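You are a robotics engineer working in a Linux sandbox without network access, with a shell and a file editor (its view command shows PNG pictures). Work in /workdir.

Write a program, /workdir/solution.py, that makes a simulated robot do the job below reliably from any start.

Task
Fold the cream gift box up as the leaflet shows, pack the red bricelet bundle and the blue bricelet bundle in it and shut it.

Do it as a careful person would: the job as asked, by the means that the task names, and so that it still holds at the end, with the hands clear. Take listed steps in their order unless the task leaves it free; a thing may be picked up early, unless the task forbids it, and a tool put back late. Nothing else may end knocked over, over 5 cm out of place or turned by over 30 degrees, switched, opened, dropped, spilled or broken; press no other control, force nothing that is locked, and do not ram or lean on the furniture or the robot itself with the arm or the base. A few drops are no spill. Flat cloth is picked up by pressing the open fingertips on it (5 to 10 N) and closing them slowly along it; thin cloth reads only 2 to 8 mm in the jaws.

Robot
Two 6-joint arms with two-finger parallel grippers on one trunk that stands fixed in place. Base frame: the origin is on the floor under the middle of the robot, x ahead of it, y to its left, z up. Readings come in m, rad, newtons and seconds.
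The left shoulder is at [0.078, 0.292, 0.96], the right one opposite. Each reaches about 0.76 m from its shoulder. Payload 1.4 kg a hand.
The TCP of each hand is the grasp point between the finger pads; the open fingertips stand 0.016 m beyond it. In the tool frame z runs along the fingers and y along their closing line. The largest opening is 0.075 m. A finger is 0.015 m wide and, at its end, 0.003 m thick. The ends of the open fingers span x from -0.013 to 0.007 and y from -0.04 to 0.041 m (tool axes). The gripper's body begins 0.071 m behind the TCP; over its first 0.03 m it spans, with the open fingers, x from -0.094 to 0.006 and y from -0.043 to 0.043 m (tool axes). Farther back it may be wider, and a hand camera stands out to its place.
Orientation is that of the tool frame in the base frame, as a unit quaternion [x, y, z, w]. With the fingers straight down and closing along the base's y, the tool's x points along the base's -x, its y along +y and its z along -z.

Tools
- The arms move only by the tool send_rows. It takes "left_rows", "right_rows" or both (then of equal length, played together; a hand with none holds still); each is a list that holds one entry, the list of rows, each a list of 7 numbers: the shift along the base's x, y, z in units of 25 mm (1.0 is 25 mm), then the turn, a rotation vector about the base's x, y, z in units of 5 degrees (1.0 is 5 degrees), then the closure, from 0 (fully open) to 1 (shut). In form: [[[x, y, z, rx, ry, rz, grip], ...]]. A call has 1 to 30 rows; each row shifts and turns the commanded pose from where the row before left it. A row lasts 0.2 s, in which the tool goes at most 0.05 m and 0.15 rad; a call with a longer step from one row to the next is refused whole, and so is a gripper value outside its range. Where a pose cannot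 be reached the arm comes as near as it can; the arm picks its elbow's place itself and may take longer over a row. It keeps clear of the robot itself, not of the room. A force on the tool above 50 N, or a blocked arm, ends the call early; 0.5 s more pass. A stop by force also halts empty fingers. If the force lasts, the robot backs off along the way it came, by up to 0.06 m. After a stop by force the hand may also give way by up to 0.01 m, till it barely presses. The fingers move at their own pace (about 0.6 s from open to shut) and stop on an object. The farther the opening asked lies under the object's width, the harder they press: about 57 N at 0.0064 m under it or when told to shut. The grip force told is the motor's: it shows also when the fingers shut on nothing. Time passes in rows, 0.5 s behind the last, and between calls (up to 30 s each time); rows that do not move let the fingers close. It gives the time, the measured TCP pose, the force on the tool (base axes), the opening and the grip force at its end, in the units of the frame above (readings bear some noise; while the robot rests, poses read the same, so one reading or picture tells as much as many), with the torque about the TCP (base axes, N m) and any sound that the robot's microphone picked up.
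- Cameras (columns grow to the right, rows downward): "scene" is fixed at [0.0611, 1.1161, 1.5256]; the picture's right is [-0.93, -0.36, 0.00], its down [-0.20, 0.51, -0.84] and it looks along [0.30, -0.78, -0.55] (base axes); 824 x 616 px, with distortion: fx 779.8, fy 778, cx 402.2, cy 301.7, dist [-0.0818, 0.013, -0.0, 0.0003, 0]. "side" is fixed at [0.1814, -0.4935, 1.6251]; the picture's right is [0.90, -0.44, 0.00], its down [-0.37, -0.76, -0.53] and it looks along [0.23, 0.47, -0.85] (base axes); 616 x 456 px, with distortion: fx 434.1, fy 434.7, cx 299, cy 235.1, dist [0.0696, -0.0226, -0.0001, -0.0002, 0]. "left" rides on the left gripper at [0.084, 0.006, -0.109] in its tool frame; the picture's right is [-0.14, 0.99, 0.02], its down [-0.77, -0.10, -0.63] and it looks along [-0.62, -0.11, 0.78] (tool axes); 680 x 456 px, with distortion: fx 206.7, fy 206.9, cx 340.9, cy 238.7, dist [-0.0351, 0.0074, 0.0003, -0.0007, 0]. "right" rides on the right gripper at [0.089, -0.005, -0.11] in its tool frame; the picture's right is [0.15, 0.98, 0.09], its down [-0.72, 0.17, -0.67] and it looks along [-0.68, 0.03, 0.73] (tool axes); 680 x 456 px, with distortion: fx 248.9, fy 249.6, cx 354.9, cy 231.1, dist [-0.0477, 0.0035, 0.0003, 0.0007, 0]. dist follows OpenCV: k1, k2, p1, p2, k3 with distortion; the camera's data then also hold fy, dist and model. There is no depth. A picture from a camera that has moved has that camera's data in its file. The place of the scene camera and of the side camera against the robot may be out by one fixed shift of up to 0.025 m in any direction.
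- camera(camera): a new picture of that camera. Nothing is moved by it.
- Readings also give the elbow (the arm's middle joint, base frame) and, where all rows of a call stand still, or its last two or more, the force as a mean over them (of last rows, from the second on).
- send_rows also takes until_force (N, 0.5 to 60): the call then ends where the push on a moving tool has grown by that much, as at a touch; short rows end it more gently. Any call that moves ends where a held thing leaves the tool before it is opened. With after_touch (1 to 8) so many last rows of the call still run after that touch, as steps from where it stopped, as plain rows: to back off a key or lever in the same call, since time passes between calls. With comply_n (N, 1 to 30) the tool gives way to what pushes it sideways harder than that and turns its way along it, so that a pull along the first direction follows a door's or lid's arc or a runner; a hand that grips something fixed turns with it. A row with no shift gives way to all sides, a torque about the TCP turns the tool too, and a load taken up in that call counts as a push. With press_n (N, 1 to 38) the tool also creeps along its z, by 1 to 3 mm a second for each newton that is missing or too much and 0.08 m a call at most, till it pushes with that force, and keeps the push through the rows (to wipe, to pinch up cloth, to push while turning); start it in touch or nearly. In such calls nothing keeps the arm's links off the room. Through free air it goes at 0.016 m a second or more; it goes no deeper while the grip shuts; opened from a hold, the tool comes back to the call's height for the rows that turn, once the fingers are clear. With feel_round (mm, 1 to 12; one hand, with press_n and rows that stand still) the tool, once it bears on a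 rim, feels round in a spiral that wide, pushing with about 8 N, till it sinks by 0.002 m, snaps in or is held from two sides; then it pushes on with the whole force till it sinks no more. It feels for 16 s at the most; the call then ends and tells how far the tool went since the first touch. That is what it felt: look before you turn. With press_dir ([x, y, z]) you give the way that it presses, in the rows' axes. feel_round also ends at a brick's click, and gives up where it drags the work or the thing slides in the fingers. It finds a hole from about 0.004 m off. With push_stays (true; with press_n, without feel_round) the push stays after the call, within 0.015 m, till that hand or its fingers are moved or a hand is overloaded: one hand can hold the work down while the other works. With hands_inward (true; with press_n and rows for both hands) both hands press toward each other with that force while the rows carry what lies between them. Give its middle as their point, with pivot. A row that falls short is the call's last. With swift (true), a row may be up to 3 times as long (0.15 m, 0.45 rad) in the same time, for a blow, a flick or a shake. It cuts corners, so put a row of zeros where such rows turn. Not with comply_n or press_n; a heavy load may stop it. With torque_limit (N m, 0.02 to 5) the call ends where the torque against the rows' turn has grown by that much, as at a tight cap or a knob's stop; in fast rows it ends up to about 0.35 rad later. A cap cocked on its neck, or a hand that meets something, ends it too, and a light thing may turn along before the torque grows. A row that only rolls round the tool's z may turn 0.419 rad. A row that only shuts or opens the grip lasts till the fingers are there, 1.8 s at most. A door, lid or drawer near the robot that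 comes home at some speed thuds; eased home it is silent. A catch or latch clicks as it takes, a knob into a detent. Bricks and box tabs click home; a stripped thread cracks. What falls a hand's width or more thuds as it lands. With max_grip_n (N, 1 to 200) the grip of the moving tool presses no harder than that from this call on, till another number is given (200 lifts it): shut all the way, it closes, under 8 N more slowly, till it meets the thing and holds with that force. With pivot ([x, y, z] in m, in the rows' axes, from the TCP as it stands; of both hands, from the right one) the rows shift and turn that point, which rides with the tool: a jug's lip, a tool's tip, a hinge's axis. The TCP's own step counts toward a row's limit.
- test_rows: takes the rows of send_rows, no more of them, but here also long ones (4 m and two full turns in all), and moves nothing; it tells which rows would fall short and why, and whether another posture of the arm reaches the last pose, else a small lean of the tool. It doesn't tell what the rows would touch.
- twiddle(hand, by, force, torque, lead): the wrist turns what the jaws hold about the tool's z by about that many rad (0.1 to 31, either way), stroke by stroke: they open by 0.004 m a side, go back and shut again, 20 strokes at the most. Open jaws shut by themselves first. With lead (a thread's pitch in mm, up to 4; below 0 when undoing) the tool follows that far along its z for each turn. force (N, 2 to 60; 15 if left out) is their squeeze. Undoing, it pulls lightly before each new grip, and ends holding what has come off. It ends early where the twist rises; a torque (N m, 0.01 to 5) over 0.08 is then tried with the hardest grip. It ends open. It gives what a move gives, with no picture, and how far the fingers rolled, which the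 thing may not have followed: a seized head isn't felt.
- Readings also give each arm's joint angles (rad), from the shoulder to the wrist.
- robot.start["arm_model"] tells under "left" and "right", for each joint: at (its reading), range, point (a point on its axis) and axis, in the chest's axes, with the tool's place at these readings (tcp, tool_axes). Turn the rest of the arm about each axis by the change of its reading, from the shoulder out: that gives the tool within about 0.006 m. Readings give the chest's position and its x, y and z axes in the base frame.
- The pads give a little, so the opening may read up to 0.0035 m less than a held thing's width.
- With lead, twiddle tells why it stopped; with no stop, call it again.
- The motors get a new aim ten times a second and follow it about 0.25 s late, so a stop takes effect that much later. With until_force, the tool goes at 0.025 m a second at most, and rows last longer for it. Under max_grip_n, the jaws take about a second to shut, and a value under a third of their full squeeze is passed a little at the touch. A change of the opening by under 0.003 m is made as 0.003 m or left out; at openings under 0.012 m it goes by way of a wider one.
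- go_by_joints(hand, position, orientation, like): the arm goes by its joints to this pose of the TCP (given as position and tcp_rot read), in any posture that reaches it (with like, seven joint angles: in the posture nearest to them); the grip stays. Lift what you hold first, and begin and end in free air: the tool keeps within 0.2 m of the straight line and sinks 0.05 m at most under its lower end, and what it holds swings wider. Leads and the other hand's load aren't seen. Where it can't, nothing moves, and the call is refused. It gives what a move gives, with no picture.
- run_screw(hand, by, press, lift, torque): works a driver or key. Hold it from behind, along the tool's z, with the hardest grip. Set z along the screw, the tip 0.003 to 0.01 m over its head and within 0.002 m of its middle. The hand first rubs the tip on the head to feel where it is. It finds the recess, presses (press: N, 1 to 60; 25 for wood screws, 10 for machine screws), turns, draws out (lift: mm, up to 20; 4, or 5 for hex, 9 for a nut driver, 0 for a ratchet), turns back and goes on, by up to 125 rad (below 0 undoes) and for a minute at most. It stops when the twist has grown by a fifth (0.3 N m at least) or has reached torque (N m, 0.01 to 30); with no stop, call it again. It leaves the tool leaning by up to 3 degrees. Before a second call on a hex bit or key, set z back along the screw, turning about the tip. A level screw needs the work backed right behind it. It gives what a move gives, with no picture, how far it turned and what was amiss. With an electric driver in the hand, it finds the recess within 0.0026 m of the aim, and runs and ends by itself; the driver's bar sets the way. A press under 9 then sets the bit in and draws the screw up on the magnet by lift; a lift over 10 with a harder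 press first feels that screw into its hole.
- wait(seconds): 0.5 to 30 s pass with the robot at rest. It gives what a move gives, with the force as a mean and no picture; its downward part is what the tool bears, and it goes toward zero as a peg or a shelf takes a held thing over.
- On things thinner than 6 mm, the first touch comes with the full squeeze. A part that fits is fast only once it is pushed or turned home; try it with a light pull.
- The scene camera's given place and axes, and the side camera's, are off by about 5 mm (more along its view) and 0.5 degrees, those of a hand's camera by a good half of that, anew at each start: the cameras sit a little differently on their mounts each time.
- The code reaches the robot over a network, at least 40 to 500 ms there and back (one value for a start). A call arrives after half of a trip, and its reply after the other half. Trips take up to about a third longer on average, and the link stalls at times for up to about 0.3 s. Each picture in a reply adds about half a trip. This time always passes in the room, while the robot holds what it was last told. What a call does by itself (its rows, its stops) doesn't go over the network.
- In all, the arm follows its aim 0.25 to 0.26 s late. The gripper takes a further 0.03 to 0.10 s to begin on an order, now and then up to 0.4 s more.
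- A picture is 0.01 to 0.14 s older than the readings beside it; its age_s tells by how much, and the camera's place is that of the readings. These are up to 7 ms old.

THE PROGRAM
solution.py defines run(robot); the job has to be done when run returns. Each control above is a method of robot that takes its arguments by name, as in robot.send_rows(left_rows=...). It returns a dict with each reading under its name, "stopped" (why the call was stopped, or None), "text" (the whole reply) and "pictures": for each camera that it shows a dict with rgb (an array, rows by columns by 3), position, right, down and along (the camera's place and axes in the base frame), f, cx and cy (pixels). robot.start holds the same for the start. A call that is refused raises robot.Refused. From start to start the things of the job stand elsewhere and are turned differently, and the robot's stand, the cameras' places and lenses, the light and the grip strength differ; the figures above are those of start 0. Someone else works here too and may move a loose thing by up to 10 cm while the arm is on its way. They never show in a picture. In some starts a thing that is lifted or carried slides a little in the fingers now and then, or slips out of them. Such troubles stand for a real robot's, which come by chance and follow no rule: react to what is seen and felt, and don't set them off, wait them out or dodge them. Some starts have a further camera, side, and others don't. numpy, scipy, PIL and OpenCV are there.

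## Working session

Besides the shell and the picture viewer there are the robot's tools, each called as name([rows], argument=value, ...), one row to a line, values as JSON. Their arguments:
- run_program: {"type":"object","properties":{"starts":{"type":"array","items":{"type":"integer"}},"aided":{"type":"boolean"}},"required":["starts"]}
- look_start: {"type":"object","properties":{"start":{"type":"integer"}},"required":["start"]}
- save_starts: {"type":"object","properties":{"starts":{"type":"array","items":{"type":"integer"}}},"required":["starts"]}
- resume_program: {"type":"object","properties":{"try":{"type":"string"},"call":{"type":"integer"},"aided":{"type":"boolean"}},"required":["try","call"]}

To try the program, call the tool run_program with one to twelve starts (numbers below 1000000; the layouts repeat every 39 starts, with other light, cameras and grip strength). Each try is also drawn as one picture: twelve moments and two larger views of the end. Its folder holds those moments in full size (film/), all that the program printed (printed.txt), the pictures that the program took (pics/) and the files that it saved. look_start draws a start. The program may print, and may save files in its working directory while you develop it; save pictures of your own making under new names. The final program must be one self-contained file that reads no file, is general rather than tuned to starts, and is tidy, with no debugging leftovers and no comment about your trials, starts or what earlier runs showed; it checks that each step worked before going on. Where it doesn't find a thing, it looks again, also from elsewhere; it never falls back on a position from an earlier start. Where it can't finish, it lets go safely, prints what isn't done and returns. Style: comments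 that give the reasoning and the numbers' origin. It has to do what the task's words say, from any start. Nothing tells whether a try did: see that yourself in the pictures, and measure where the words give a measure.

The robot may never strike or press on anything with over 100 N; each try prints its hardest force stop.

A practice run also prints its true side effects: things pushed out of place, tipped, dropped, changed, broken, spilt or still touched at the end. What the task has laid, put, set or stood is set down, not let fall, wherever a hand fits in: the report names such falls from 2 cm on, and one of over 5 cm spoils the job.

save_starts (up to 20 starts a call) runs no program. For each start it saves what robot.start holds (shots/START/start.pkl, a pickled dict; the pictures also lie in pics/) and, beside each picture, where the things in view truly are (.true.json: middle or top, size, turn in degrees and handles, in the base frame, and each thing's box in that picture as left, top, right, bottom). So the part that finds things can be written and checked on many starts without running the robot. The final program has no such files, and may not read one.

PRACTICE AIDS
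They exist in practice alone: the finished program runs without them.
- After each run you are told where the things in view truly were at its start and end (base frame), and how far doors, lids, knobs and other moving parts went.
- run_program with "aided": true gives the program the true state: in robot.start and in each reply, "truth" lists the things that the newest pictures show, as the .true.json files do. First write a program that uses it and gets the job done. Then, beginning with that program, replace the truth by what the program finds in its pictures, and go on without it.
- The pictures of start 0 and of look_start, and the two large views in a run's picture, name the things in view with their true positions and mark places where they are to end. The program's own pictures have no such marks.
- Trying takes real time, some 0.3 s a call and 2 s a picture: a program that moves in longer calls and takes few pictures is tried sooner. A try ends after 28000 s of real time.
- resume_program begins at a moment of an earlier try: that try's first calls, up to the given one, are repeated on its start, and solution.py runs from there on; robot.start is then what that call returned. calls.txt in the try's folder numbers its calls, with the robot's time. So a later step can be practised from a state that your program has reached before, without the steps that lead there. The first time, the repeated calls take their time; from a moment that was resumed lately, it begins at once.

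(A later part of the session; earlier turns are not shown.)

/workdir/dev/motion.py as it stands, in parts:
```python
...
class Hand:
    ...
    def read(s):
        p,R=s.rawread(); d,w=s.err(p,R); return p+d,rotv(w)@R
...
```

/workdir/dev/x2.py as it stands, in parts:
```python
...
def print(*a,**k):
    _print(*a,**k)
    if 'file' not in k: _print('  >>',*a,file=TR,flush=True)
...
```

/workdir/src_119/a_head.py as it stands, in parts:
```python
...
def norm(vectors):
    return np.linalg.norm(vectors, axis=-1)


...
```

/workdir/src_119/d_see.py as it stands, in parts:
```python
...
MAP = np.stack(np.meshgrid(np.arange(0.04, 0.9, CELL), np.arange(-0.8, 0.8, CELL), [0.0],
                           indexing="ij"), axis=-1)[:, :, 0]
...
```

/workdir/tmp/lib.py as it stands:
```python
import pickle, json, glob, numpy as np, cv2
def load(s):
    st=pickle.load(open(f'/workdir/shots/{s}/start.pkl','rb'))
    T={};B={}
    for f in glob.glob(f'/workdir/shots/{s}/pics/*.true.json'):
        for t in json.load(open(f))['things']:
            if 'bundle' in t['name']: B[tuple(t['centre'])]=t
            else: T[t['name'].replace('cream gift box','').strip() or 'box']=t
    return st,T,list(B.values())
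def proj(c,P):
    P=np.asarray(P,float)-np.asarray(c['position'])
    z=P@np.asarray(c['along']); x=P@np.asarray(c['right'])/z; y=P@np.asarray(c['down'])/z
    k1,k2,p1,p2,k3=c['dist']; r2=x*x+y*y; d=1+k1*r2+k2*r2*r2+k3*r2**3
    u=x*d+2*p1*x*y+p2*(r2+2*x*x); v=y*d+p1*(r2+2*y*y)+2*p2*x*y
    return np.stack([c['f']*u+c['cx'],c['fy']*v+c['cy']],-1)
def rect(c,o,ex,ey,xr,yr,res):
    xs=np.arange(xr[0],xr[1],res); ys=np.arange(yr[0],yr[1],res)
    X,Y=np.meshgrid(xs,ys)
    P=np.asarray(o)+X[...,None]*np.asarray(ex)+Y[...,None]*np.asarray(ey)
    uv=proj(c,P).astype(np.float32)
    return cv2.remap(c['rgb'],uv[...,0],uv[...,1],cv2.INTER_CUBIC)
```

```bash
cd /workdir && sed -n '/== 11/,/== 13/p' runs/119_start44/trace.txt | cut -c1-170; sed -n '/== 3/,/== 4/p' runs/119_start18/trace.txt | cut -c1-170 | head -12
```

```text
== 11 the lid's near wing up #372
#376 led -1,0,-1 0 |  | d52,-50,-11 t1 | -31,-35,38 -77,613,204
#383 look q0.40 444,-239,-9 |  | d-1,0,-1
#386 tilt 8.6 |  | d-1,-1,0 t2 | -11,-84,22 -114,298,6
#388 under  |  | d0,-2,0 | -12,-83,21 -110,256,8
#389 pinch 2.2 |  | d0,-2,0 | -12,-82,21 -109,211,126
#390 twist 2.2 | lid=3 nG=75 | d0,-1,0 | -12,-82,20 -86,191,146
#391 open  | nG=42 | d1,0,-1 | -12,-82,20 -107,197,138
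#392 left  | lid=-1 nG=37 | d1,0,-1 | -11,-82,20 -111,316,42
#400 look q0.39 444,-243,-9 back~9 lid~0 flap~14 nG~38 fG~6 | inner=98 | d0,2,-0
== 12 the lid's far wing up #400
#404 led -3,1,-1 0 |  | d-26,82,15 | -108,60,38 -251,632,203
#411 look q0.41 433,-159,6 |  | d-1,1,-1
#414 tilt 8.6 |  | d-2,-1,0 t2 | -13,-84,22 104,289,56
#416 under  |  | d-1,-2,0 | -13,-82,20 98,254,30
#417 pinch 0 |  | d-1,-2,0 | -13,-82,20 112,211,125
  >> the lid's far wing up: the jaws closed to 0.0 mm
#426 look q0.41 433,-162,6 back~3 lid~3 flap~14 nG~36 fG~6 | back=8 | d-2,1,-0
#429 tilt 8.6 |  | d-2,-2,-0 t3 | -11,-84,22 106,290,54
#431 under  |  | d-2,-1,-0 | -12,-81,20 100,255,28
#432 pinch 0 |  | d-2,-1,-0 | -12,-82,20 112,211,127
  >> the lid's far wing up: the jaws closed to 0.0 mm
#441 look q0.42 434,-164,6 back~3 lid~0 flap~12 nG~34 fG~2 | back=5 | d-2,1,-0
#444 tilt 8.6 |  | d-2,-1,1 t5 | -12,-84,21 106,291,52
#446 under  |  | d-2,0,1 | -12,-80,20 101,255,26
#447 pinch 0 |  | d-2,-1,1 | -12,-81,20 112,210,127
  >> the lid's far wing up: the jaws closed to 0.0 mm
#456 look q0.41 433,-165,7 back~3 lid~-3 flap~12 nG~34 fG~2 |  | d-1,1,0
#459 tilt 8.6 |  | d-3,-1,0 t6 | -11,-84,21 106,293,46
#461 under  |  | d-2,-5,0 | -11,-83,20 103,256,23
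#462 pinch 0 | back=2 | d-2,-3,0 | -12,-82,20 112,211,126
  >> the lid's far wing up: the jaws closed to 0.0 mm
#471 look q0.42 434,-170,7 back~0 lid~0 flap~12 nG~34 fG~2 |  | d-2,1,-0
#474 tilt 8.6 |  | d-2,0,-0 t6 | -10,-84,22 108,293,43
#476 under  |  | d-1,-6,-0 | -10,-84,20 105,256,19
#477 pinch 0 |  | d-1,-3,-0 | -11,-81,20 113,212,126
  >> the lid's far wing up: the jaws closed to 0.0 mm
#486 look q0.41 435,-177,7 back~0 lid~0 flap~12 nG~34 fG~2 |  | d-1,1,-0
#489 tilt 8.6 |  | d1,0,-0 t6 | -9,-83,22 108,293,40
#491 under  |  | d1,-3,-0 | -10,-82,20 107,259,20
#492 pinch 2.2 | lid=4 | d1,-2,-0 | -10,-81,20 116,212,127
#493 twist 2.2 | fG=74 | d1,-2,-0 | -11,-81,19 90,189,146
#494 open  | fG=42 | d0,-2,1 | -11,-81,19 109,198,137
#495 left  | lid=-1 fG=38 | d-1,-1,1 | -11,-81,19 108,297,43
#503 look q0.42 431,-178,8 back~6 lid~3 flap~14 nG~40 fG~36 | back=10 | d2,1,1
== 13 the lid's near wing in #503
== 3 the far side wall up #228
#232 led 1,1,0 0 |  | d-18,-238,-5 t1 | -96,-231,33 -49,396,207
#239 look q0.38 393,-206,0 |  | d0,1,0
#243 down  |  | d2,-3,0 | 128,-11,-5 -49,29,-13
#245 crank 81.5 3 -18 | fW=86 | d2,-3,0 | 83,-9,29 -46,31,-13
#246 crank 82 4.5 0.212 | fW=97 | d2,-3,0 | 76,-9,28 -46,31,-13
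#247 crank 94.4 4.5 -1.1 | fW=99 | d2,-3,0 | 74,-9,28 -46,31,-13
#248 crank 96.6 6 -1.03 |  | d2,-3,0 | 73,-9,27 -46,31,-13
#249 crank 98.5 7.5 -1.47 | fW=102 | d2,-3,0 | 72,-9,26 -46,31,-13
#250 crank 102 9 -1.64 | front=-3 fW=113 | d2,-3,0 t1 | 66,-9,26 -46,31,-13
  >> the far side wall up: stopped in row 3 (left hand): the force on the tool passed its limit at 50 N (the readings are from after the stop); the commanded pose is now 
#254 fix step 0.966 | front=-0 fW=66 fFE=6 | d-36,4,-6 | 64,-9,119 -42,22,120
```

```bash
cd /workdir; cat src/f_bench.py; python3 tmp/lv2.py 119_start14 592 599 | cut -c1-220
```

```text
# --------------------------------------------------------------------------------------
# Looking, and moving things about on the table
# --------------------------------------------------------------------------------------

# Poses for pictures, for the left hand and mirrored for the right one: fingertip (x, y, z),
# heading of the camera's side, lean (x, y). The first set, at the height where the hands
# begin, takes in the whole table. The second, with z over the table, spreads over the places
# and leans of the work, so that each joint's error shows.
SURVEY_POSES = [((0.33, 0.48, 0.95), 255, (0, 0)), ((0.42, 0.42, 0.95), 180, (-22, 0)),
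                ((0.38, 0.14, 0.95), 180, (-20, 5)), ((0.30, 0.12, 0.95), 90, (0, 5)),
                ((0.30, 0.36, 0.95), 135, (0, 0))]
GAUGE_POSES = [((0.45, 0.28, 0.12), 100, (0, 10)), ((0.44, 0.16, 0.10), 180, (-5, 35)),
               ((0.42, 0.02, 0.10), 90, (-5, 25)), ((0.29, -0.02, 0.12), 90, (0, 15)),
               ((0.35, -0.08, 0.10), 180, (-10, 35)), ((0.38, 0.04, 0.16), 170, (-28, 0)),
               ((0.40, 0.13, 0.14), 235, (-8, -5)), ((0.33, 0.08, 0.14), 55, (0, 0)),
               ((0.32, 0.20, 0.11), 170, (-12, 0))]
COLOURS = ("red", "blue")
TRAY, LID = 0, 1  # the hand at the tray's end of the blank, and the one at the lid's end
HIGH = 0.085      # a fingertip this far over the table passes over all walls


class Bench:
    """The robot at its table, with what it knows of the box and the bundles."""

    def __init__(self, robot):
        self.rig = Rig(robot)
        self.box = self.table = None
        self.hands = []      # the tray's and the lid's hand, in the frame of the box
        self.bundles = {}    # those that still lie on the table
        self.clarity = 0.35  # how clearly the box's edges showed when it was last found

    def stand_back(self, but=None):
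        rests = {hand: AHEAD * 0.3 + hand.outward * 0.42 + UP * 0.95 for hand in self.rig.hands if hand is not but}
        self.rig.deploy({hand: To(rest, stance(-AHEAD), WIDE, over=rest[2], finger=NONE)
                         for hand, rest in rests.items() if norm(hand.aim - rest) > 0.001})

    def tour(self, poses, height=0.0):
        """A picture of each hand's camera from each of these poses."""
        views = []
        for hand in self.rig.hands:
            mirror = AHEAD + hand.outward + UP
            for tip, camera, lean in poses:
                axes = stance(yawed(camera) @ AHEAD * mirror, np.r_[lean, 0] * mirror)
                hand.move(To(tip * mirror + UP * height, axes, over=0), To(rows=1), speed=0.2)
                views.append(View(self.rig, hand.name))
            self.stand_back()
        return views

    def survey(self):
        """Find the blank; from its outline, its size, the table's height and the arms' errors."""
        rig = self.rig
        self.stand_back()
        fixed = [View(rig, name) for name in ("scene", "side") if name in rig.robot.start["pictures"]]
        views = self.tour(SURVEY_POSES)
        found = find_blank(fixed + views)
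        if not found:
            raise Setback("the blank is not to be seen")
        pattern, centre, yaw = found
        views += self.tour(GAUGE_POSES, centre[2])
        # As the blank's size and the arms' errors become known, more pictures come to fit.
        for least in (2, 4, 6):
            sightings, pattern = sight_blank(views, pattern, centre, yaw)
            if any(sum(s.view.hand is hand for s in sightings) < least for hand in rig.hands):
                raise Setback("too few pictures show the blank at one place")
            centre, yaw, scale, scatter = calibrate(rig.hands, sightings, centre, yaw)
            pattern = Pattern(*pattern.size * scale)
        if scatter > 0.005:
            raise Setback("the pictures disagree on the blank's place")
        for sighting in sight_blank(fixed, pattern, centre, yaw, resize=False)[0]:
            rig.fixed_cameras[sighting.view.name] = sighting.camera(centre, yaw)
        for view in views:
            view.place()
        self.box = Box(pattern, centre, yaw)
        self.hands = [BoxHand(hand, self.box) for hand in rig.hands[::-self.box.way]]
        places = [spot_bundle(views, colour, centre[2], self.in_reach()) for colour in COLOURS]
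        self.table = Table(views, self.box, places)
        self.bundles = {colour: self.look_at_bundle(colour, place) for colour, place in zip(COLOURS, places)}
        return True

    def in_reach(self):
        return np.any([norm(level(MAP - hand.arm.shoulder)) < 0.72 for hand in self.rig.hands], axis=0)

    def nearer_hand(self, place):
        return min(self.rig.hands, key=lambda hand: norm(place - hand.arm.shoulder))

    def box_views(self, height):
        """Pictures of the box from two sides, which between them fix every panel's angle."""
        box = self.box
        goals = {}
        # Once all is packed, the tray's hand stays outside the lid's swing.
        for own, y, camera in zip(self.hands, (-0.09 if self.bundles else -0.2, 0.2), (0.4, 4)):
            hand = own.hand
            tip = box.to_base(LEFT * y) + UP * height
            # Each hand keeps to where it has room, however the box lies.
            sideways = np.clip(tip @ hand.outward, box.to_base(LEFT * 0.055) @ hand.outward + 0.13, 0.45)
            tip = AHEAD * np.clip(tip[0], 0.33, 0.47) + hand.outward * sideways + UP * tip[2]
            axes = stance(hand.outward * camera - AHEAD, hand.outward * 8 - AHEAD * 5)
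            goals[hand] = To(tip, axes, 0.0, over=tip[2], finger=NONE)
        self.rig.deploy(goals)
        self.rig.move({hand: [To(rows=1)] for hand in goals})
        self.rig.regain_step()
        return [View(self.rig, name) for name in ("left", "right", *self.rig.fixed_cameras)]

    def look(self, *creases):
        """Find the box again, and with it the angles of these creases (name: angles to try)."""
        for height in (0.14, 0.2):
            tracker = Tracker(self.box, self.box_views(height))
            clarity = tracker.follow(0.03, 8, creases)
            # A model that has caught on the wrong edges is at most 0.7 times as clear as a true one.
            if clarity < 0.85 * self.clarity:
                clarity = tracker.follow(0.14, 40, creases)
            if clarity > 0.7 * self.clarity:
                self.clarity = max(clarity, 0.3)
                self.follow_bundles(tracker.views)
                return
        self.clarity = max(0.8 * self.clarity, 0.3)
        raise Setback("the box is not where, or not as, it should be")

    def follow_bundles(self, views):
        """Look closely at a bundle unless these pictures, good to about 0.02 m, show it at its place."""
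        for colour, bundle in self.bundles.items():
            around = (norm(MAP - level(bundle.centre)) < 0.13) & (self.table.inside > 0)
            spot = spot_bundle(views, colour, self.table.height, around)
            if norm(spot - bundle.centre) > 0.028:
                self.bundles[colour] = self.look_at_bundle(colour, bundle.centre)
                NOTE("moved", (self.bundles[colour].centre - bundle.centre)[:2] * 1000)

    def look_at_bundle(self, colour, place):
        """The bundle as a hand sees it from above; if it is gone, it is sought on the whole table."""
        for attempt in range(3):
            if attempt:
                self.stand_back()
                place = spot_bundle(self.tour(SURVEY_POSES), colour, self.table.height,
                                    self.in_reach() & (self.table.inside > 0))
            hand = self.nearer_hand(place)
            self.stand_back(but=hand)
            home = level(hand.arm.shoulder - place)
            # The fingertips stay beyond the bundle, out of the camera's way to it.
            lean = unit(home) * np.interp(norm(home), [0.35, 0.62], [0, 38])
            axes = stance(yawed(25 * attempt * (-1)**attempt) @ home, lean)
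            tip = place - axes @ [max(0.02, 0.27 - norm(home)), 0, 0.17]
            hand.move(To(tip, axes, WIDE, over=place[2] + 0.13, finger=NONE), To(rows=1), speed=0.2)
            bundle = see_bundle(View(self.rig, hand.name), colour, place)
            if bundle:
                return bundle
        raise Setback(f"the {colour} bundle is not to be seen")


#593 t1377 box 0,0,0 |r -156,-436,215 -148,-361,215 w75 F-2,3,-1 |l -8,504,1 4,578,1 w75 F1,0,2 | lf=56 llw=98 l=-2 rlw=100 lbe=92 bw=5 rbe=92 ls=90 rs=90 lfe=90 fw=90 wt=82 iw=97 rfe=90 
#594 t1382 box 0,0,0 |r -156,-436,215 -148,-361,215 w75 F-3,3,-1 |l -7,516,-1 1,564,-1 w48 F0,1,2 |  
#595 t1388 box 11,-199,9 |r -202,-207,215 -183,-135,215 w75 F-2,2,-2 |l 3,384,68 49,400,68 w48 F-4,5,0 |  
#596 t1392 box 49,-383,22 |r -210,28,215 -175,94,215 w75 F-2,3,-1 |l 43,399,67 88,381,67 w48 F-3,8,0 |  
#597 t1393 box 49,-383,22 |r -210,28,215 -175,94,215 w75 F-3,4,-2 |l 43,399,66 88,381,66 w48 F1,-4,1 |  
#598 t1396 box 49,-383,22 |r -210,28,215 -175,94,215 w75 F-2,3,-1 |l 43,398,15 88,380,15 w48 F0,-2,7 |  
#599 t1397 box 49,-383,22 |r -210,28,215 -175,94,215 w75 F-2,3,-2 |l 39,400,16 92,378,16 w57 F0,0,0 |  
```

```bash
cd /workdir && cat src/d_see.py
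```

```text
# --------------------------------------------------------------------------------------
# Pictures
# --------------------------------------------------------------------------------------

CELL = 0.004
# The part of the room that the arms reach, as a map with rows along x and columns along y.
MAP = np.stack(np.meshgrid(np.arange(0.04, 0.9, CELL), np.arange(-0.8, 0.8, CELL), [0.0],
                           indexing="ij"), axis=-1)[:, :, 0]


def map_cells(points):
    """Rows and columns of the map for these points."""
    cells = np.rint((points[..., :2] - MAP[0, 0, :2]) / CELL).astype(int)
    return tuple(np.moveaxis(np.clip(cells, 0, np.array(MAP.shape[:2]) - 1), -1, 0))


def sample(image, pixels):
    """The image's values at these pixel positions; 0 outside it."""
    grid = pixels.reshape(len(pixels), -1, 2).astype(np.float32)
    values = cv2.remap(image, grid, None, cv2.INTER_LINEAR)
    return values.reshape(pixels.shape[:-1] + image.shape[2:])


class View:
    """A picture, freed of distortion, with the place of its camera."""

    def __init__(self, rig, name):
        self.name = name
        reply = rig.robot.camera(camera=name)
        rig.reply = {**rig.reply, **reply}
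        picture = reply["pictures"][name]
        self.focus = np.array([picture["f"], picture.get("fy", picture["f"])])
        self.middle = np.array([picture["cx"], picture["cy"]])
        lens = np.vstack([np.c_[np.diag(self.focus), self.middle], UP])
        distortion = np.array(picture.get("dist", np.zeros(5)), float)
        rgb = np.ascontiguousarray(picture["rgb"], np.uint8)
        self.rgb = cv2.undistort(rgb, lens, distortion)
        # On a log scale a step between two things is the same in any light.
        self.log = np.log(self.rgb + np.float32(12))
        self.origin = np.array(picture["position"], float)
        self.axes = Rotation.from_matrix(
            np.column_stack([picture[key] for key in ("right", "down", "along")])).as_matrix()
        self.hand = next((hand for hand in rig.hands if hand.name == name), None)
        if self.hand:
            tcp, axes = self.reading = self.hand.reading()
            self.on_tool = (self.origin - tcp) @ axes, axes.T @ self.axes
            self.place()
        elif name in rig.fixed_cameras:
            self.origin, self.axes = rig.fixed_cameras[name]
        self.clear = self.clear_of(np.vstack([hand.balls() for hand in rig.hands]))
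        self.clear *= cv2.undistort(np.ones_like(self.clear), lens, distortion)

    def place(self):
        """Put a hand's camera where it truly was, by what is known of the arm's errors."""
        tcp, axes = self.hand.corrected(*self.reading)
        self.origin = tcp + axes @ (self.on_tool[0] + self.hand.mount[:3])
        self.axes = axes @ from_rotvec(self.hand.mount[3:]) @ self.on_tool[1]

    def clear_of(self, balls):
        """1 for each pixel that looks past all the balls and the shoulder plate, else 0."""
        rows, columns = self.rgb.shape[:2]
        pixels = np.stack(np.meshgrid(np.arange(1.5, columns, 4), np.arange(1.5, rows, 4)), -1)
        offsets, radii = balls[:, :3] - self.origin, balls[:, 3]
        outside = norm(offsets) > radii + 0.025  # not the camera's own housing
        grazing = np.sqrt(norm(offsets[outside])**2 - radii[outside]**2)
        rays = self.rays(pixels)
        clear = np.all(rays @ offsets[outside].T < grazing, axis=-1)
        enter, leave = np.sort((SHOULDER_PLATE[:, None, None] - self.origin) / (rays + 1e-12), axis=0)
        clear &= np.maximum(enter.max(axis=-1), 0) > leave.min(axis=-1)
        return cv2.resize(clear.astype(np.float32), (columns, rows))

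    def rays(self, pixels):
        slopes = (pixels - self.middle) / self.focus
        return unit(slopes @ self.axes[:, :2].T + self.axes[:, 2])

    def project(self, points):
        local = (points - self.origin) @ self.axes
        return local[..., :2] / np.maximum(local[..., 2:], 1e-3) * self.focus + self.middle

    def shows(self, pixels):
        return sample(self.clear, pixels) > 0.99

    def from_above(self, height):
        """The picture laid on the map at this height, and the cells that it shows."""
        pixels = self.project(MAP + UP * height)
        return sample(self.log, pixels), self.shows(pixels)

    def crossings(self, points, directions):
        """Pixels of points on edges, and the unit steps in the picture across these edges."""
        pixels = self.project(points)
        along = unit(self.project(points + directions * 0.001) - pixels)
        return pixels, along[..., ::-1] * [-1, 1]

    def edge_field(self, blur):
        """For each pixel, how clear an edge runs there (0 to 1), at twice the angle of its step.

        Doubling the angle makes light-to-dark and dark-to-light alike: the shade on a wall
        may be either.
        """
        along_x, along_y = (cv2.Sobel(self.log, cv2.CV_32F, *order, scale=1 / 8)
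                            for order in ((1, 0), (0, 1)))
        xx, yy, xy = (cv2.GaussianBlur(dot(a, b), (0, 0), 0.7)
                      for a, b in ((along_x, along_x), (along_y, along_y), (along_x, along_y)))
        # Grain and wood figure make steps of some 2 % a pixel, edges of 10 % and more.
        field = np.dstack([xx - yy, 2 * xy]) / (xx + yy + 0.08**2)[..., None]
        return cv2.GaussianBlur(field, (0, 0), blur)

    def edge_evidence(self, field, points, directions):
        """How well the picture bears out an edge at each point, and whether it shows the point."""
        pixels, across = self.crossings(points, directions)
        x, y = across[..., 0], across[..., 1]
        shown = self.shows(pixels)
        return dot(sample(field, pixels), np.stack([x * x - y * y, 2 * x * y], -1)) * shown, shown


def slopes_of(image, shown, blur):
    """Steps per cell along x and y in a map, of the shown cells only."""
    inner = cv2.erode(shown.astype(np.uint8), np.ones((3, 3)))
    return [cv2.GaussianBlur((slope.T * inner.T).T, (0, 0), blur)
            for slope in np.gradient(image, axis=(0, 1))]


def blank_scores(view, pattern, height, yaws):
    """For each yaw and map cell: how much of the outline has a step from light to dark on it."""
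    image, shown = view.from_above(height)
    along_x, along_y = slopes_of(image[..., 1], shown, 2.0)
    # Every clear step counts alike, whatever its strength. By Gauss's theorem the sum of the
    # steps round the outline is the sum of their divergence inside it.
    strength = np.hypot(along_x, along_y) + 0.04
    sinks = -np.gradient(along_x / strength, axis=0) - np.gradient(along_y / strength, axis=1)
    reach = int(norm(pattern.outline).max() / CELL) + 2
    girth = norm(pattern.outline - np.roll(pattern.outline, 1, axis=0)).sum() / CELL
    scores = []
    for yaw in yaws:
        shape = np.zeros((2 * reach + 1,) * 2, np.float32)
        corners = (pattern.outline @ yawed(yaw).T)[:, 1::-1] / CELL + reach
        cv2.fillPoly(shape, [np.rint(corners).astype(np.int32)], 1 / girth)
        scores.append(cv2.filter2D(sinks, -1, shape, borderType=cv2.BORDER_CONSTANT))
    return np.array(scores)


def search_blank(views, pattern, height, yaws, slack=0.0, around=None):
    """Place and yaw at which the flat blank best fits these views.

    The views may disagree by `slack`; with `around`, only 6 cm round that place is searched.
    """
    total = 0
    blot = np.ones((2 * int(slack / CELL) + 1,) * 2, np.uint8)
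    for view in views:
        scores = blank_scores(view, pattern, height, yaws)
        total = total + 0.1 * scores + 0.9 * np.array([cv2.dilate(score, blot) for score in scores])
    if around is not None:
        total = total * (norm(MAP - level(around)) < 0.06)
    index, *cell = np.unravel_index(total.argmax(), total.shape)
    return MAP[tuple(cell)] + UP * height, yaws[index]


def nearest_steps(view, points, directions, reach):
    """Along the outline: the strongest step from light to dark within `reach` pixels."""
    pixels, across = view.crossings(points, directions)
    offsets = np.arange(-reach - 2, reach + 2.1, 0.5)
    lines = pixels[:, None] + offsets[:, None] * across[:, None]
    green = sample(view.rgb[..., 1].astype(np.float32), lines)
    shown = view.shows(lines)
    drops = (green[:, :-4] - green[:, 4:]) * (shown[:, :-4] & shown[:, 4:])
    offsets = offsets[2:-2]
    best = 1 + (drops * np.exp(-0.5 * (offsets / reach)**2))[:, 1:-1].argmax(axis=1)
    before, peak, after = (drops[np.arange(len(best)), best + shift] for shift in (-1, 0, 1))
    vertex = np.clip((before - after) / np.minimum(before - 2 * peak + after, -1e-6), -2, 2)
    found = (peak > 0.08 * green[np.arange(len(best)), best]) & (before > 0) & (after > 0)
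    return found, pixels + (offsets[best] + vertex / 4)[:, None] * across, across


class Sighting:
    """How the flat blank lies before one camera, from its outline in that one picture."""

    SPREAD = [0.03] * 3 + [0.06] * 3  # m and rad: how far off an arm's readings may be

    def __init__(self, view, centre, yaw):
        self.view, self.origin, self.axes = view, view.origin, view.axes
        self.centre, self.turn = centre, yawed(yaw)
        self.nudge = np.zeros(6)

    def posed(self, points, nudge):
        return points @ (from_rotvec(nudge[3:]) @ self.turn).T + self.centre + nudge[:3]

    def misses(self, points, nudge):
        pixels = self.view.project(self.posed(points[self.found], nudge))
        return dot(pixels - self.steps[self.found], self.across[self.found])

    def settle(self, points, directions, reaches):
        for reach in reaches:
            posed = self.posed(points, self.nudge)
            self.found, self.steps, self.across = nearest_steps(
                self.view, posed, self.posed(points + directions, self.nudge) - posed, reach)
            self.nudge, self.covariance = fit(lambda nudge: self.misses(points, nudge), np.zeros(6),
                                              self.SPREAD, reach / 5, start=self.nudge)
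        hits = np.sum(np.abs(self.misses(points, self.nudge)) < 1.5)
        shown = self.view.shows(self.view.project(self.posed(points, self.nudge))).sum()
        self.quality = hits / max(shown, 0.5 * len(points))

    def own_size(self, stations, size):
        """Depth and height that suit this picture best; the width sets the scale."""
        def misses(values):
            return self.misses(stations @ Pattern(size[0], *values[6:]).outline, values[:6])
        start = np.r_[self.nudge, size[1:]]
        return np.r_[size[0], fit(misses, start, self.SPREAD + [0.01, 0.005], 1.0)[0][6:]]

    def camera(self, centre, yaw):
        """Place and axes that the camera must have if the blank truly lies so."""
        place, turn = self.in_camera()
        axes = yawed(yaw) @ turn.T
        return centre - axes @ place, axes

    def in_camera(self):
        return ((self.centre + self.nudge[:3] - self.origin) @ self.axes,
                self.axes.T @ from_rotvec(self.nudge[3:]) @ self.turn)


def sight_blank(views, pattern, centre, yaw, resize=True):
    """Sightings of the blank in the views that show it well, and the proportions they agree on."""
    sightings = [Sighting(view, *search_blank([view], pattern, centre[2], yaw + span(-8, 8, 4),
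                                              around=centre)) for view in views]
    stations, directions = edge_stations(pattern.outline)
    for reaches in ((20, 14, 8), (12, 8, 5), (8, 5, 3), (3,)):
        for sighting in sightings:
            sighting.settle(stations @ pattern.outline, directions @ pattern.outline, reaches)
        if resize and len(reaches) > 1:
            best = sorted(sightings, key=lambda s: s.quality)[len(sightings) // 2:]
            pattern = Pattern(*np.median([s.own_size(stations, pattern.size) for s in best], axis=0))
    return [sighting for sighting in sightings if sighting.quality > 0.65], pattern


def find_blank(views):
    """Rough place, yaw and pattern of the flat blank, or None if fewer than three views agree."""
    # An ordinary table's height and a box for 0.12 m biscuits only start the fits off.
    height, size = 0.74, np.array([0.165, 0.175, 0.05])
    rough = search_blank(views, Pattern(*size), height, np.arange(0, 360, 5), slack=0.016)[1]
    best, found = 0, None
    # The blank looks much the same from either end, so both ways round are fitted closely.
    for wider, deeper, turn in product((0.95, 1.05), (0.95, 1.05), (0, 180)):
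        pattern = Pattern(*size * [wider, deeper, 1])
        centre, yaw = search_blank(views, pattern, height, rough + turn + span(-5, 5, 5), slack=0.016)
        sightings, pattern = sight_blank(views, pattern, centre, yaw)
        quality = sum(sighting.quality for sighting in sightings)
        if len(sightings) >= 3 and quality > best:
            best, found = quality, (pattern, centre, yaw)
    return found


def calibrate(hands, sightings, centre, yaw):
    """Fit the arms' errors so that all sightings put the blank at one place on a level table.

    Gives that place, the yaw, the blank's true scale and how far the sightings still scatter.
    """
    # The task's figures: arms off by degrees and millimetres, cameras by 3 mm and 0.3 degrees.
    spread = [0.04] * 6 + [0.015] * 3 + [0.01] * 3 + [0.003] * 3 + [0.005] * 3
    spread = np.r_[0.05, 0.05, 0.05, 10, 0.1, spread, spread]
    # What this model of an arm cannot explain: 1.5 mm and 0.3 degrees.
    floor = np.diag([0.0015] * 3 + [0.005] * 3)**2
    weights = [np.linalg.cholesky(np.linalg.inv(s.covariance + floor)).T for s in sightings]

    def disagreements(values):
        for hand, own in zip(hands, values[5:].reshape(2, -1)):
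            hand.flaws, hand.mount = own[:12], own[12:]
        rows = []
        for sighting in sightings:
            view = sighting.view
            view.place()
            place, turn = sighting.in_camera()
            rows.append(np.r_[view.origin + view.axes @ place * values[4] - values[:3],
                              to_rotvec(view.axes @ turn @ yawed(-values[3]))])
        return np.array(rows)

    values, _ = fit(lambda values: np.einsum("nij,nj->ni", weights, disagreements(values)).ravel(),
                    np.r_[centre, yaw, 1, np.zeros(36)], spread, 1.0, rounds=12)
    return values[:3], values[3], values[4], np.median(norm(disagreements(values)[:, :3]))


class Tracker:
    """Fits the model of the partly folded box to the edges in a few pictures."""

    def __init__(self, box, views):
        self.box, self.views = box, views
        self.sharp = [view.edge_field(1.2) for view in views]
        self.soft = [view.edge_field(3.0) for view in views]

    def shift(self, reach, swing, step):
        """Move the model to the best place within `reach` and the best yaw within `swing`."""
        box = self.box
        frames = box.frames(box.folds)
        points, directions = box.edges(frames)
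        seen = [box.in_sight(frames, points, box.from_base(view.origin)) for view in self.views]
        fields, every = (self.soft, 3) if step > 0.003 else (self.sharp, 1)
        # Turning about the middle of the edges, which lie up to 0.2 m from it.
        middle = level(points[0].mean(axis=0))
        places = box.to_base(middle) + np.array(list(product(*[span(-reach, reach, step)] * 2, [0])))
        yaws = box.yaw + span(-swing, swing, np.degrees(step / 0.2))
        scores = np.array([sum(
            view.edge_evidence(field, places[:, None] + (points[own][::every] - middle) @ axes.T,
                               directions[own][::every] @ axes.T)[0].sum(axis=1)
            for view, field, own in zip(self.views, fields, seen)) for axes in box.axes_at(yaws)])
        yaw, place = np.unravel_index(scores.argmax(), scores.shape)
        box.yaw = yaws[yaw]
        box.centre = places[place] - box.axes @ middle

    def evidence(self, folds):
        """Summed evidence, and number of edge points in sight, for each set of folds."""
        box = self.box
        frames = box.frames({**box.folds, **folds})
        points, directions = box.edges(frames)
        moving = np.ptp(points, axis=0).max(axis=-1) > 0.004
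        total = count = 0
        for view, field in zip(self.views, self.sharp):
            placed, along = box.to_base(points), directions @ box.axes.T
            evidence, shown = view.edge_evidence(field, placed, along)
            seen = shown & box.in_sight(frames, points, box.from_base(view.origin))
            # An edge in the picture that a resting panel accounts for says nothing of a moving one.
            resting = ~moving & seen.any(axis=0)
            ends = placed[0, resting, None] + along[0, resting, None] * [[-0.006], [0.006]]
            taken = cv2.polylines(np.zeros_like(view.clear), list(view.project(ends).round().astype(np.int32)),
                                  False, 1, 4)
            seen &= ~moving | (sample(taken, view.project(placed)) < 0.5)
            total, count = total + (evidence * seen).sum(axis=1), count + seen.sum(axis=1)
        return total, count

    def bend(self, choices):
        """Set these creases to the best combination of the angles offered for them."""
        grids = np.meshgrid(*choices.values())
        folds = {name: grid.ravel() for name, grid in zip(choices, grids)}
        total, count = self.evidence(folds)
        # An edge that ought to show but does not counts against; a hidden one says nothing.
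        # Where the pictures leave it open, the angles that are expected win.
        unexpected = sum((angles - self.box.folds[name])**2 for name, angles in folds.items())
        best = np.argmax(total - 0.12 * count + 2 * np.exp(-unexpected / 20**2))
        self.box.folds.update({name: angles[best] for name, angles in folds.items()})

    def follow(self, reach, swing, creases):
        """Fit place and creases from coarse to fine. Gives how clearly the pictures bear them out."""
        self.shift(reach, swing, 0.005)
        for step in (0.002, 0.0007):
            self.shift(3 * step, np.degrees(3 * step / 0.2), step)
            for choices in creases:
                self.bend(choices)
        total, count = self.evidence({})
        return total[0] / max(count[0], 200)
```

```bash
cd /workdir && ls runs/119_start44/pics | awk -F_ '{print $1}' | sort -n | tr '\n' ' ' | cut -c1-300; ls runs/119_start44/film; cat > tmp/fm.py <<'E'
import sys,pickle
exec(open('/workdir/tmp/off.py').read())
ims=[]
for r in sys.argv[1:]:
    d=pickle.load(open(f'/workdir/runs/{r}/state0.pkl','rb')); t=d['table']
    im=np.dstack([(t['free']<=0)*255,(t['inside']>0)*120,np.zeros_like(t['free'])]).astype(np.uint8)[::-1,::-1,::-1].copy()
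    f=MAP[t['free']<=0]; print(r,f.min(0)[:2].round(3).tolist() if len(f) else None,f.max(0)[:2].round(3).tolist() if len(f) else None)
    ims.append(im)
cv2.imwrite('/workdir/tmp/o.png',np.vstack([np.hstack(ims[i:i+2]) for i in range(0,len(ims),2)]))
E
python3 tmp/fm.py 119_start44 119_start14 119_start22 119_start40 119_start41 119_start45 119_start18 109_start35
```

```text
000 000 000 000 000 000 000 000 003 003 004 004 006 006 009 009 011 011 014 014 016 016 020 020 023 023 025 025 028 028 030 030 035 035 037 037 040 040 042 042 045 045 047 047 050 050 053 053 055 055 060 060 062 062 065 065 067 067 070 070 072 072 075 075 078 078 080 080 085 085 088 088 092 092 094 
00_0s.png
01_90s.png
02_204s.png
03_301s.png
04_526s.png
05_693s.png
06_825s.png
07_1019s.png
08_1243s.png
09_1366s.png
10_1492s.png
11_1591s.png
119_start44 [0.464, -0.284] [0.896, 0.796]
119_start14 [0.684, -0.084] [0.896, 0.796]
119_start22 [0.552, -0.8] [0.896, 0.048]
119_start40 [0.664, -0.54] [0.896, 0.692]
119_start41 [0.548, -0.32] [0.896, 0.424]
119_start45 [0.568, -0.484] [0.896, 0.768]
119_start18 [0.556, -0.64] [0.896, 0.624]
109_start35 [0.536, -0.296] [0.896, 0.716]
```

View /workdir/runs/119_start44/film.png

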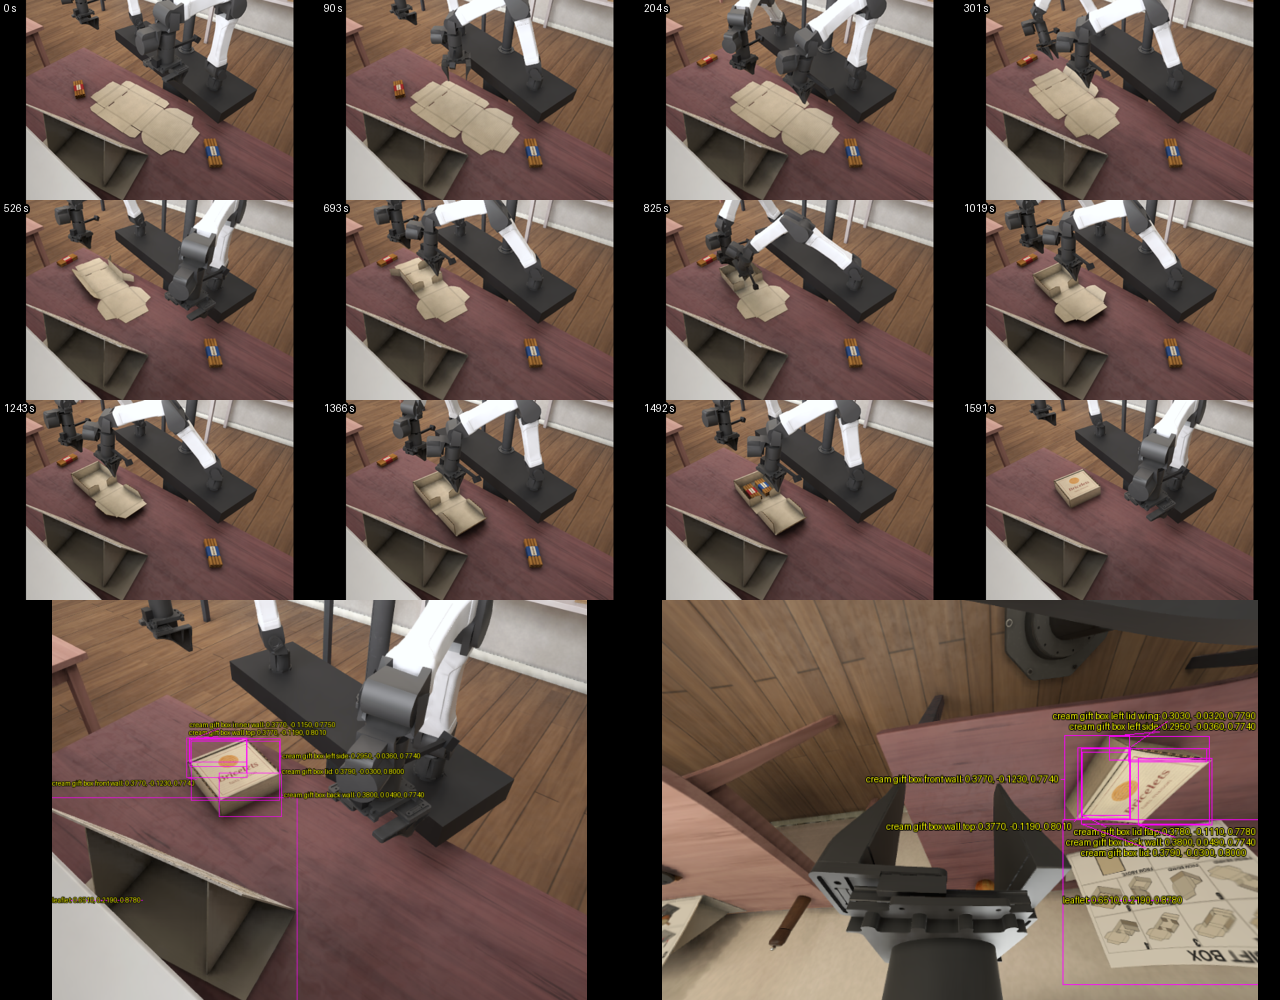

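View /workdir/tmp/o.png

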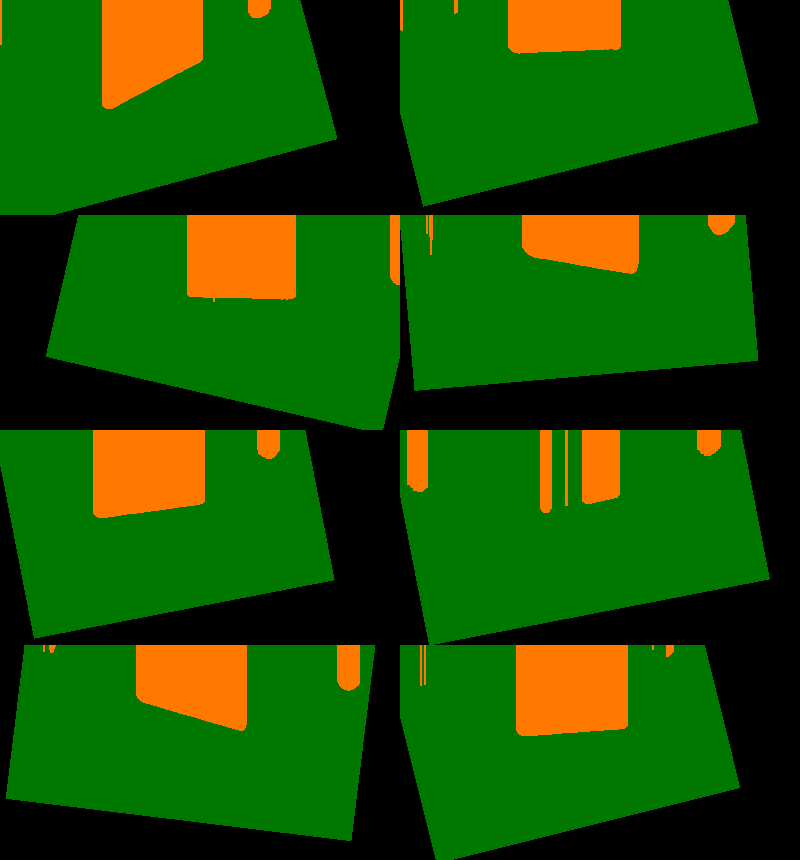

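```bash
cd /workdir && python3 - <<'E'
import json,glob
seen={}
for f in glob.glob('shots/*/pics/*.true.json')+glob.glob('shots/*/*.true.json'):
    s=int(f.split('/')[1])
    T=json.load(open(f)); T=T if isinstance(T,list) else T.get('things',T.get('truth',[]))
    for t in T:
        if 'leaflet' in t['name']: seen[s]=t
print(next(iter(seen.values())))
for s in sorted(seen): t=seen[s]; print(s,t['centre'][:2],t['yaw'],end='; ')
E
```

```text
{'name': 'leaflet', 'centre': [0.65, 0.218, 0.878], 'size': [0.42, 0.193, 0.265], 'yaw': -62.0, 'tilt': 0, 'foot_top_z': [0.745, 1.011], 'box': [248, 205, 507, 468]}
5 [0.65, 0.218] -62.0; 
```

```bash
cd /workdir && cat > tmp/fmax.py <<'E'
exec(open('/workdir/tmp/off.py').read())
import re
for d in sorted(g for r in sys.argv[1:] for g in glob.glob(f'/workdir/runs/{r}*')):
    L=pickle.load(open(d+'/log.pkl','rb')); heads=[(int(m[1]),int(m[0])) for m in re.findall(r'== (\d+) .* #(\d+)',open(d+'/trace.txt').read())]
    best={}
    for i,(k,kw,r) in enumerate(L):
        st=([h for c,h in heads if c<i] or [-1])[-1]
        best[st]=max(best.get(st,0),*(norm(np.array(r[n+'_wrist_force'])) for n in('left','right')))
    print(d[-11:],' '.join(f'{k}:{v:.0f}' for k,v in best.items() if v>28))
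E
python3 tmp/fmax.py 119; python3 tmp/lv2.py 119_start18 241 252 | cut -c1-150; grep -h "crank" runs/119*/trace.txt | awk '{print $4}' | sort -n | uniq -c | tr '\n' ' '
```

```text
#241 t599 box 0,0,0 |r 130,-12,12 64,-3,22 w67 F0,0,2 |l -44,23,11 w0 F-3,4,3 | lbe=-42 ls=88 lfe=-42 rfe=11 rs=50 
#242 t603 box 2,-3,0 |r 128,-9,12 62,0,22 w67 F0,-1,2 |l -51,32,-13 w0 F0,1,27 |  
#243 t606 box 2,-3,0 |r 127,-9,-5 61,0,5 w67 F-4,-1,7 |l -51,32,-13 w0 F0,1,26 |  
#244 t610 box 2,-3,0 |r 79,-8,11 39,-4,17 w41 F11,1,-6 |l -48,34,-13 w0 F-4,1,27 | rs=85 
#245 t611 box 2,-3,0 |r 81,-7,29 41,-2,33 w40 F7,0,-3 |l -47,34,-13 w0 F-4,1,27 |  
#246 t613 box 2,-3,0 |r 74,-7,28 34,-2,33 w40 F3,0,-1 |l -47,34,-13 w0 F-4,2,27 | rs=97 
#247 t614 box 2,-3,0 |r 73,-7,28 33,-3,32 w40 F10,-1,0 |l -47,34,-13 w0 F-4,1,26 | rs=99 
#248 t616 box 2,-3,0 |r 72,-7,27 32,-2,31 w41 F9,-1,-1 |l -47,34,-13 w0 F-5,2,27 |  
#249 t617 box 2,-3,0 |r 70,-7,26 30,-2,31 w41 F7,-1,1 |l -47,34,-13 w0 F-4,1,27 | rs=102 
#250 t618 box 2,-3,0 t1 |r 65,-7,26 25,-2,31 w41 F13,-1,1 |l -47,34,-13 w0 F-5,3,28 | fw=-3 rs=113 
#251 t620 box -2,-3,0 |r 77,-7,26 37,-2,29 w40 F-2,1,0 |l -40,24,3 w0 F-2,1,3 | fw=0 rfe=6 rs=94 stopped in row 3 (left hand): the force on the tool p
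#252 t621 box -26,1,-4 |r 93,-6,25 53,-4,30 w40 F-2,0,0 |l -18,18,4 w0 F-2,1,1 | rs=71 
     94 3      80 4.5      80 6      34 7.5       9 9 Traceback (most recent call last):
  File "/workdir/tmp/fmax.py", line 8, in <module>
    best[st]=max(best.get(st,0),*(norm(np.array(r[n+'_wrist_force'])) for n in('left','right')))
             ~~~^^^^^^^^^^^^^^^^^^^^^^^^^^^^^^^^^^^^^^^^^^^^^^^^^^^^^^^^^^^^^^^^^^^^^^^^^^^^^^^^
  File "/workdir/tmp/fmax.py", line 8, in <genexpr>
    best[st]=max(best.get(st,0),*(norm(np.array(r[n+'_wrist_force'])) for n in('left','right')))
                                                ~^^^^^^^^^^^^^^^^^^
KeyError: 'left_wrist_force'
```

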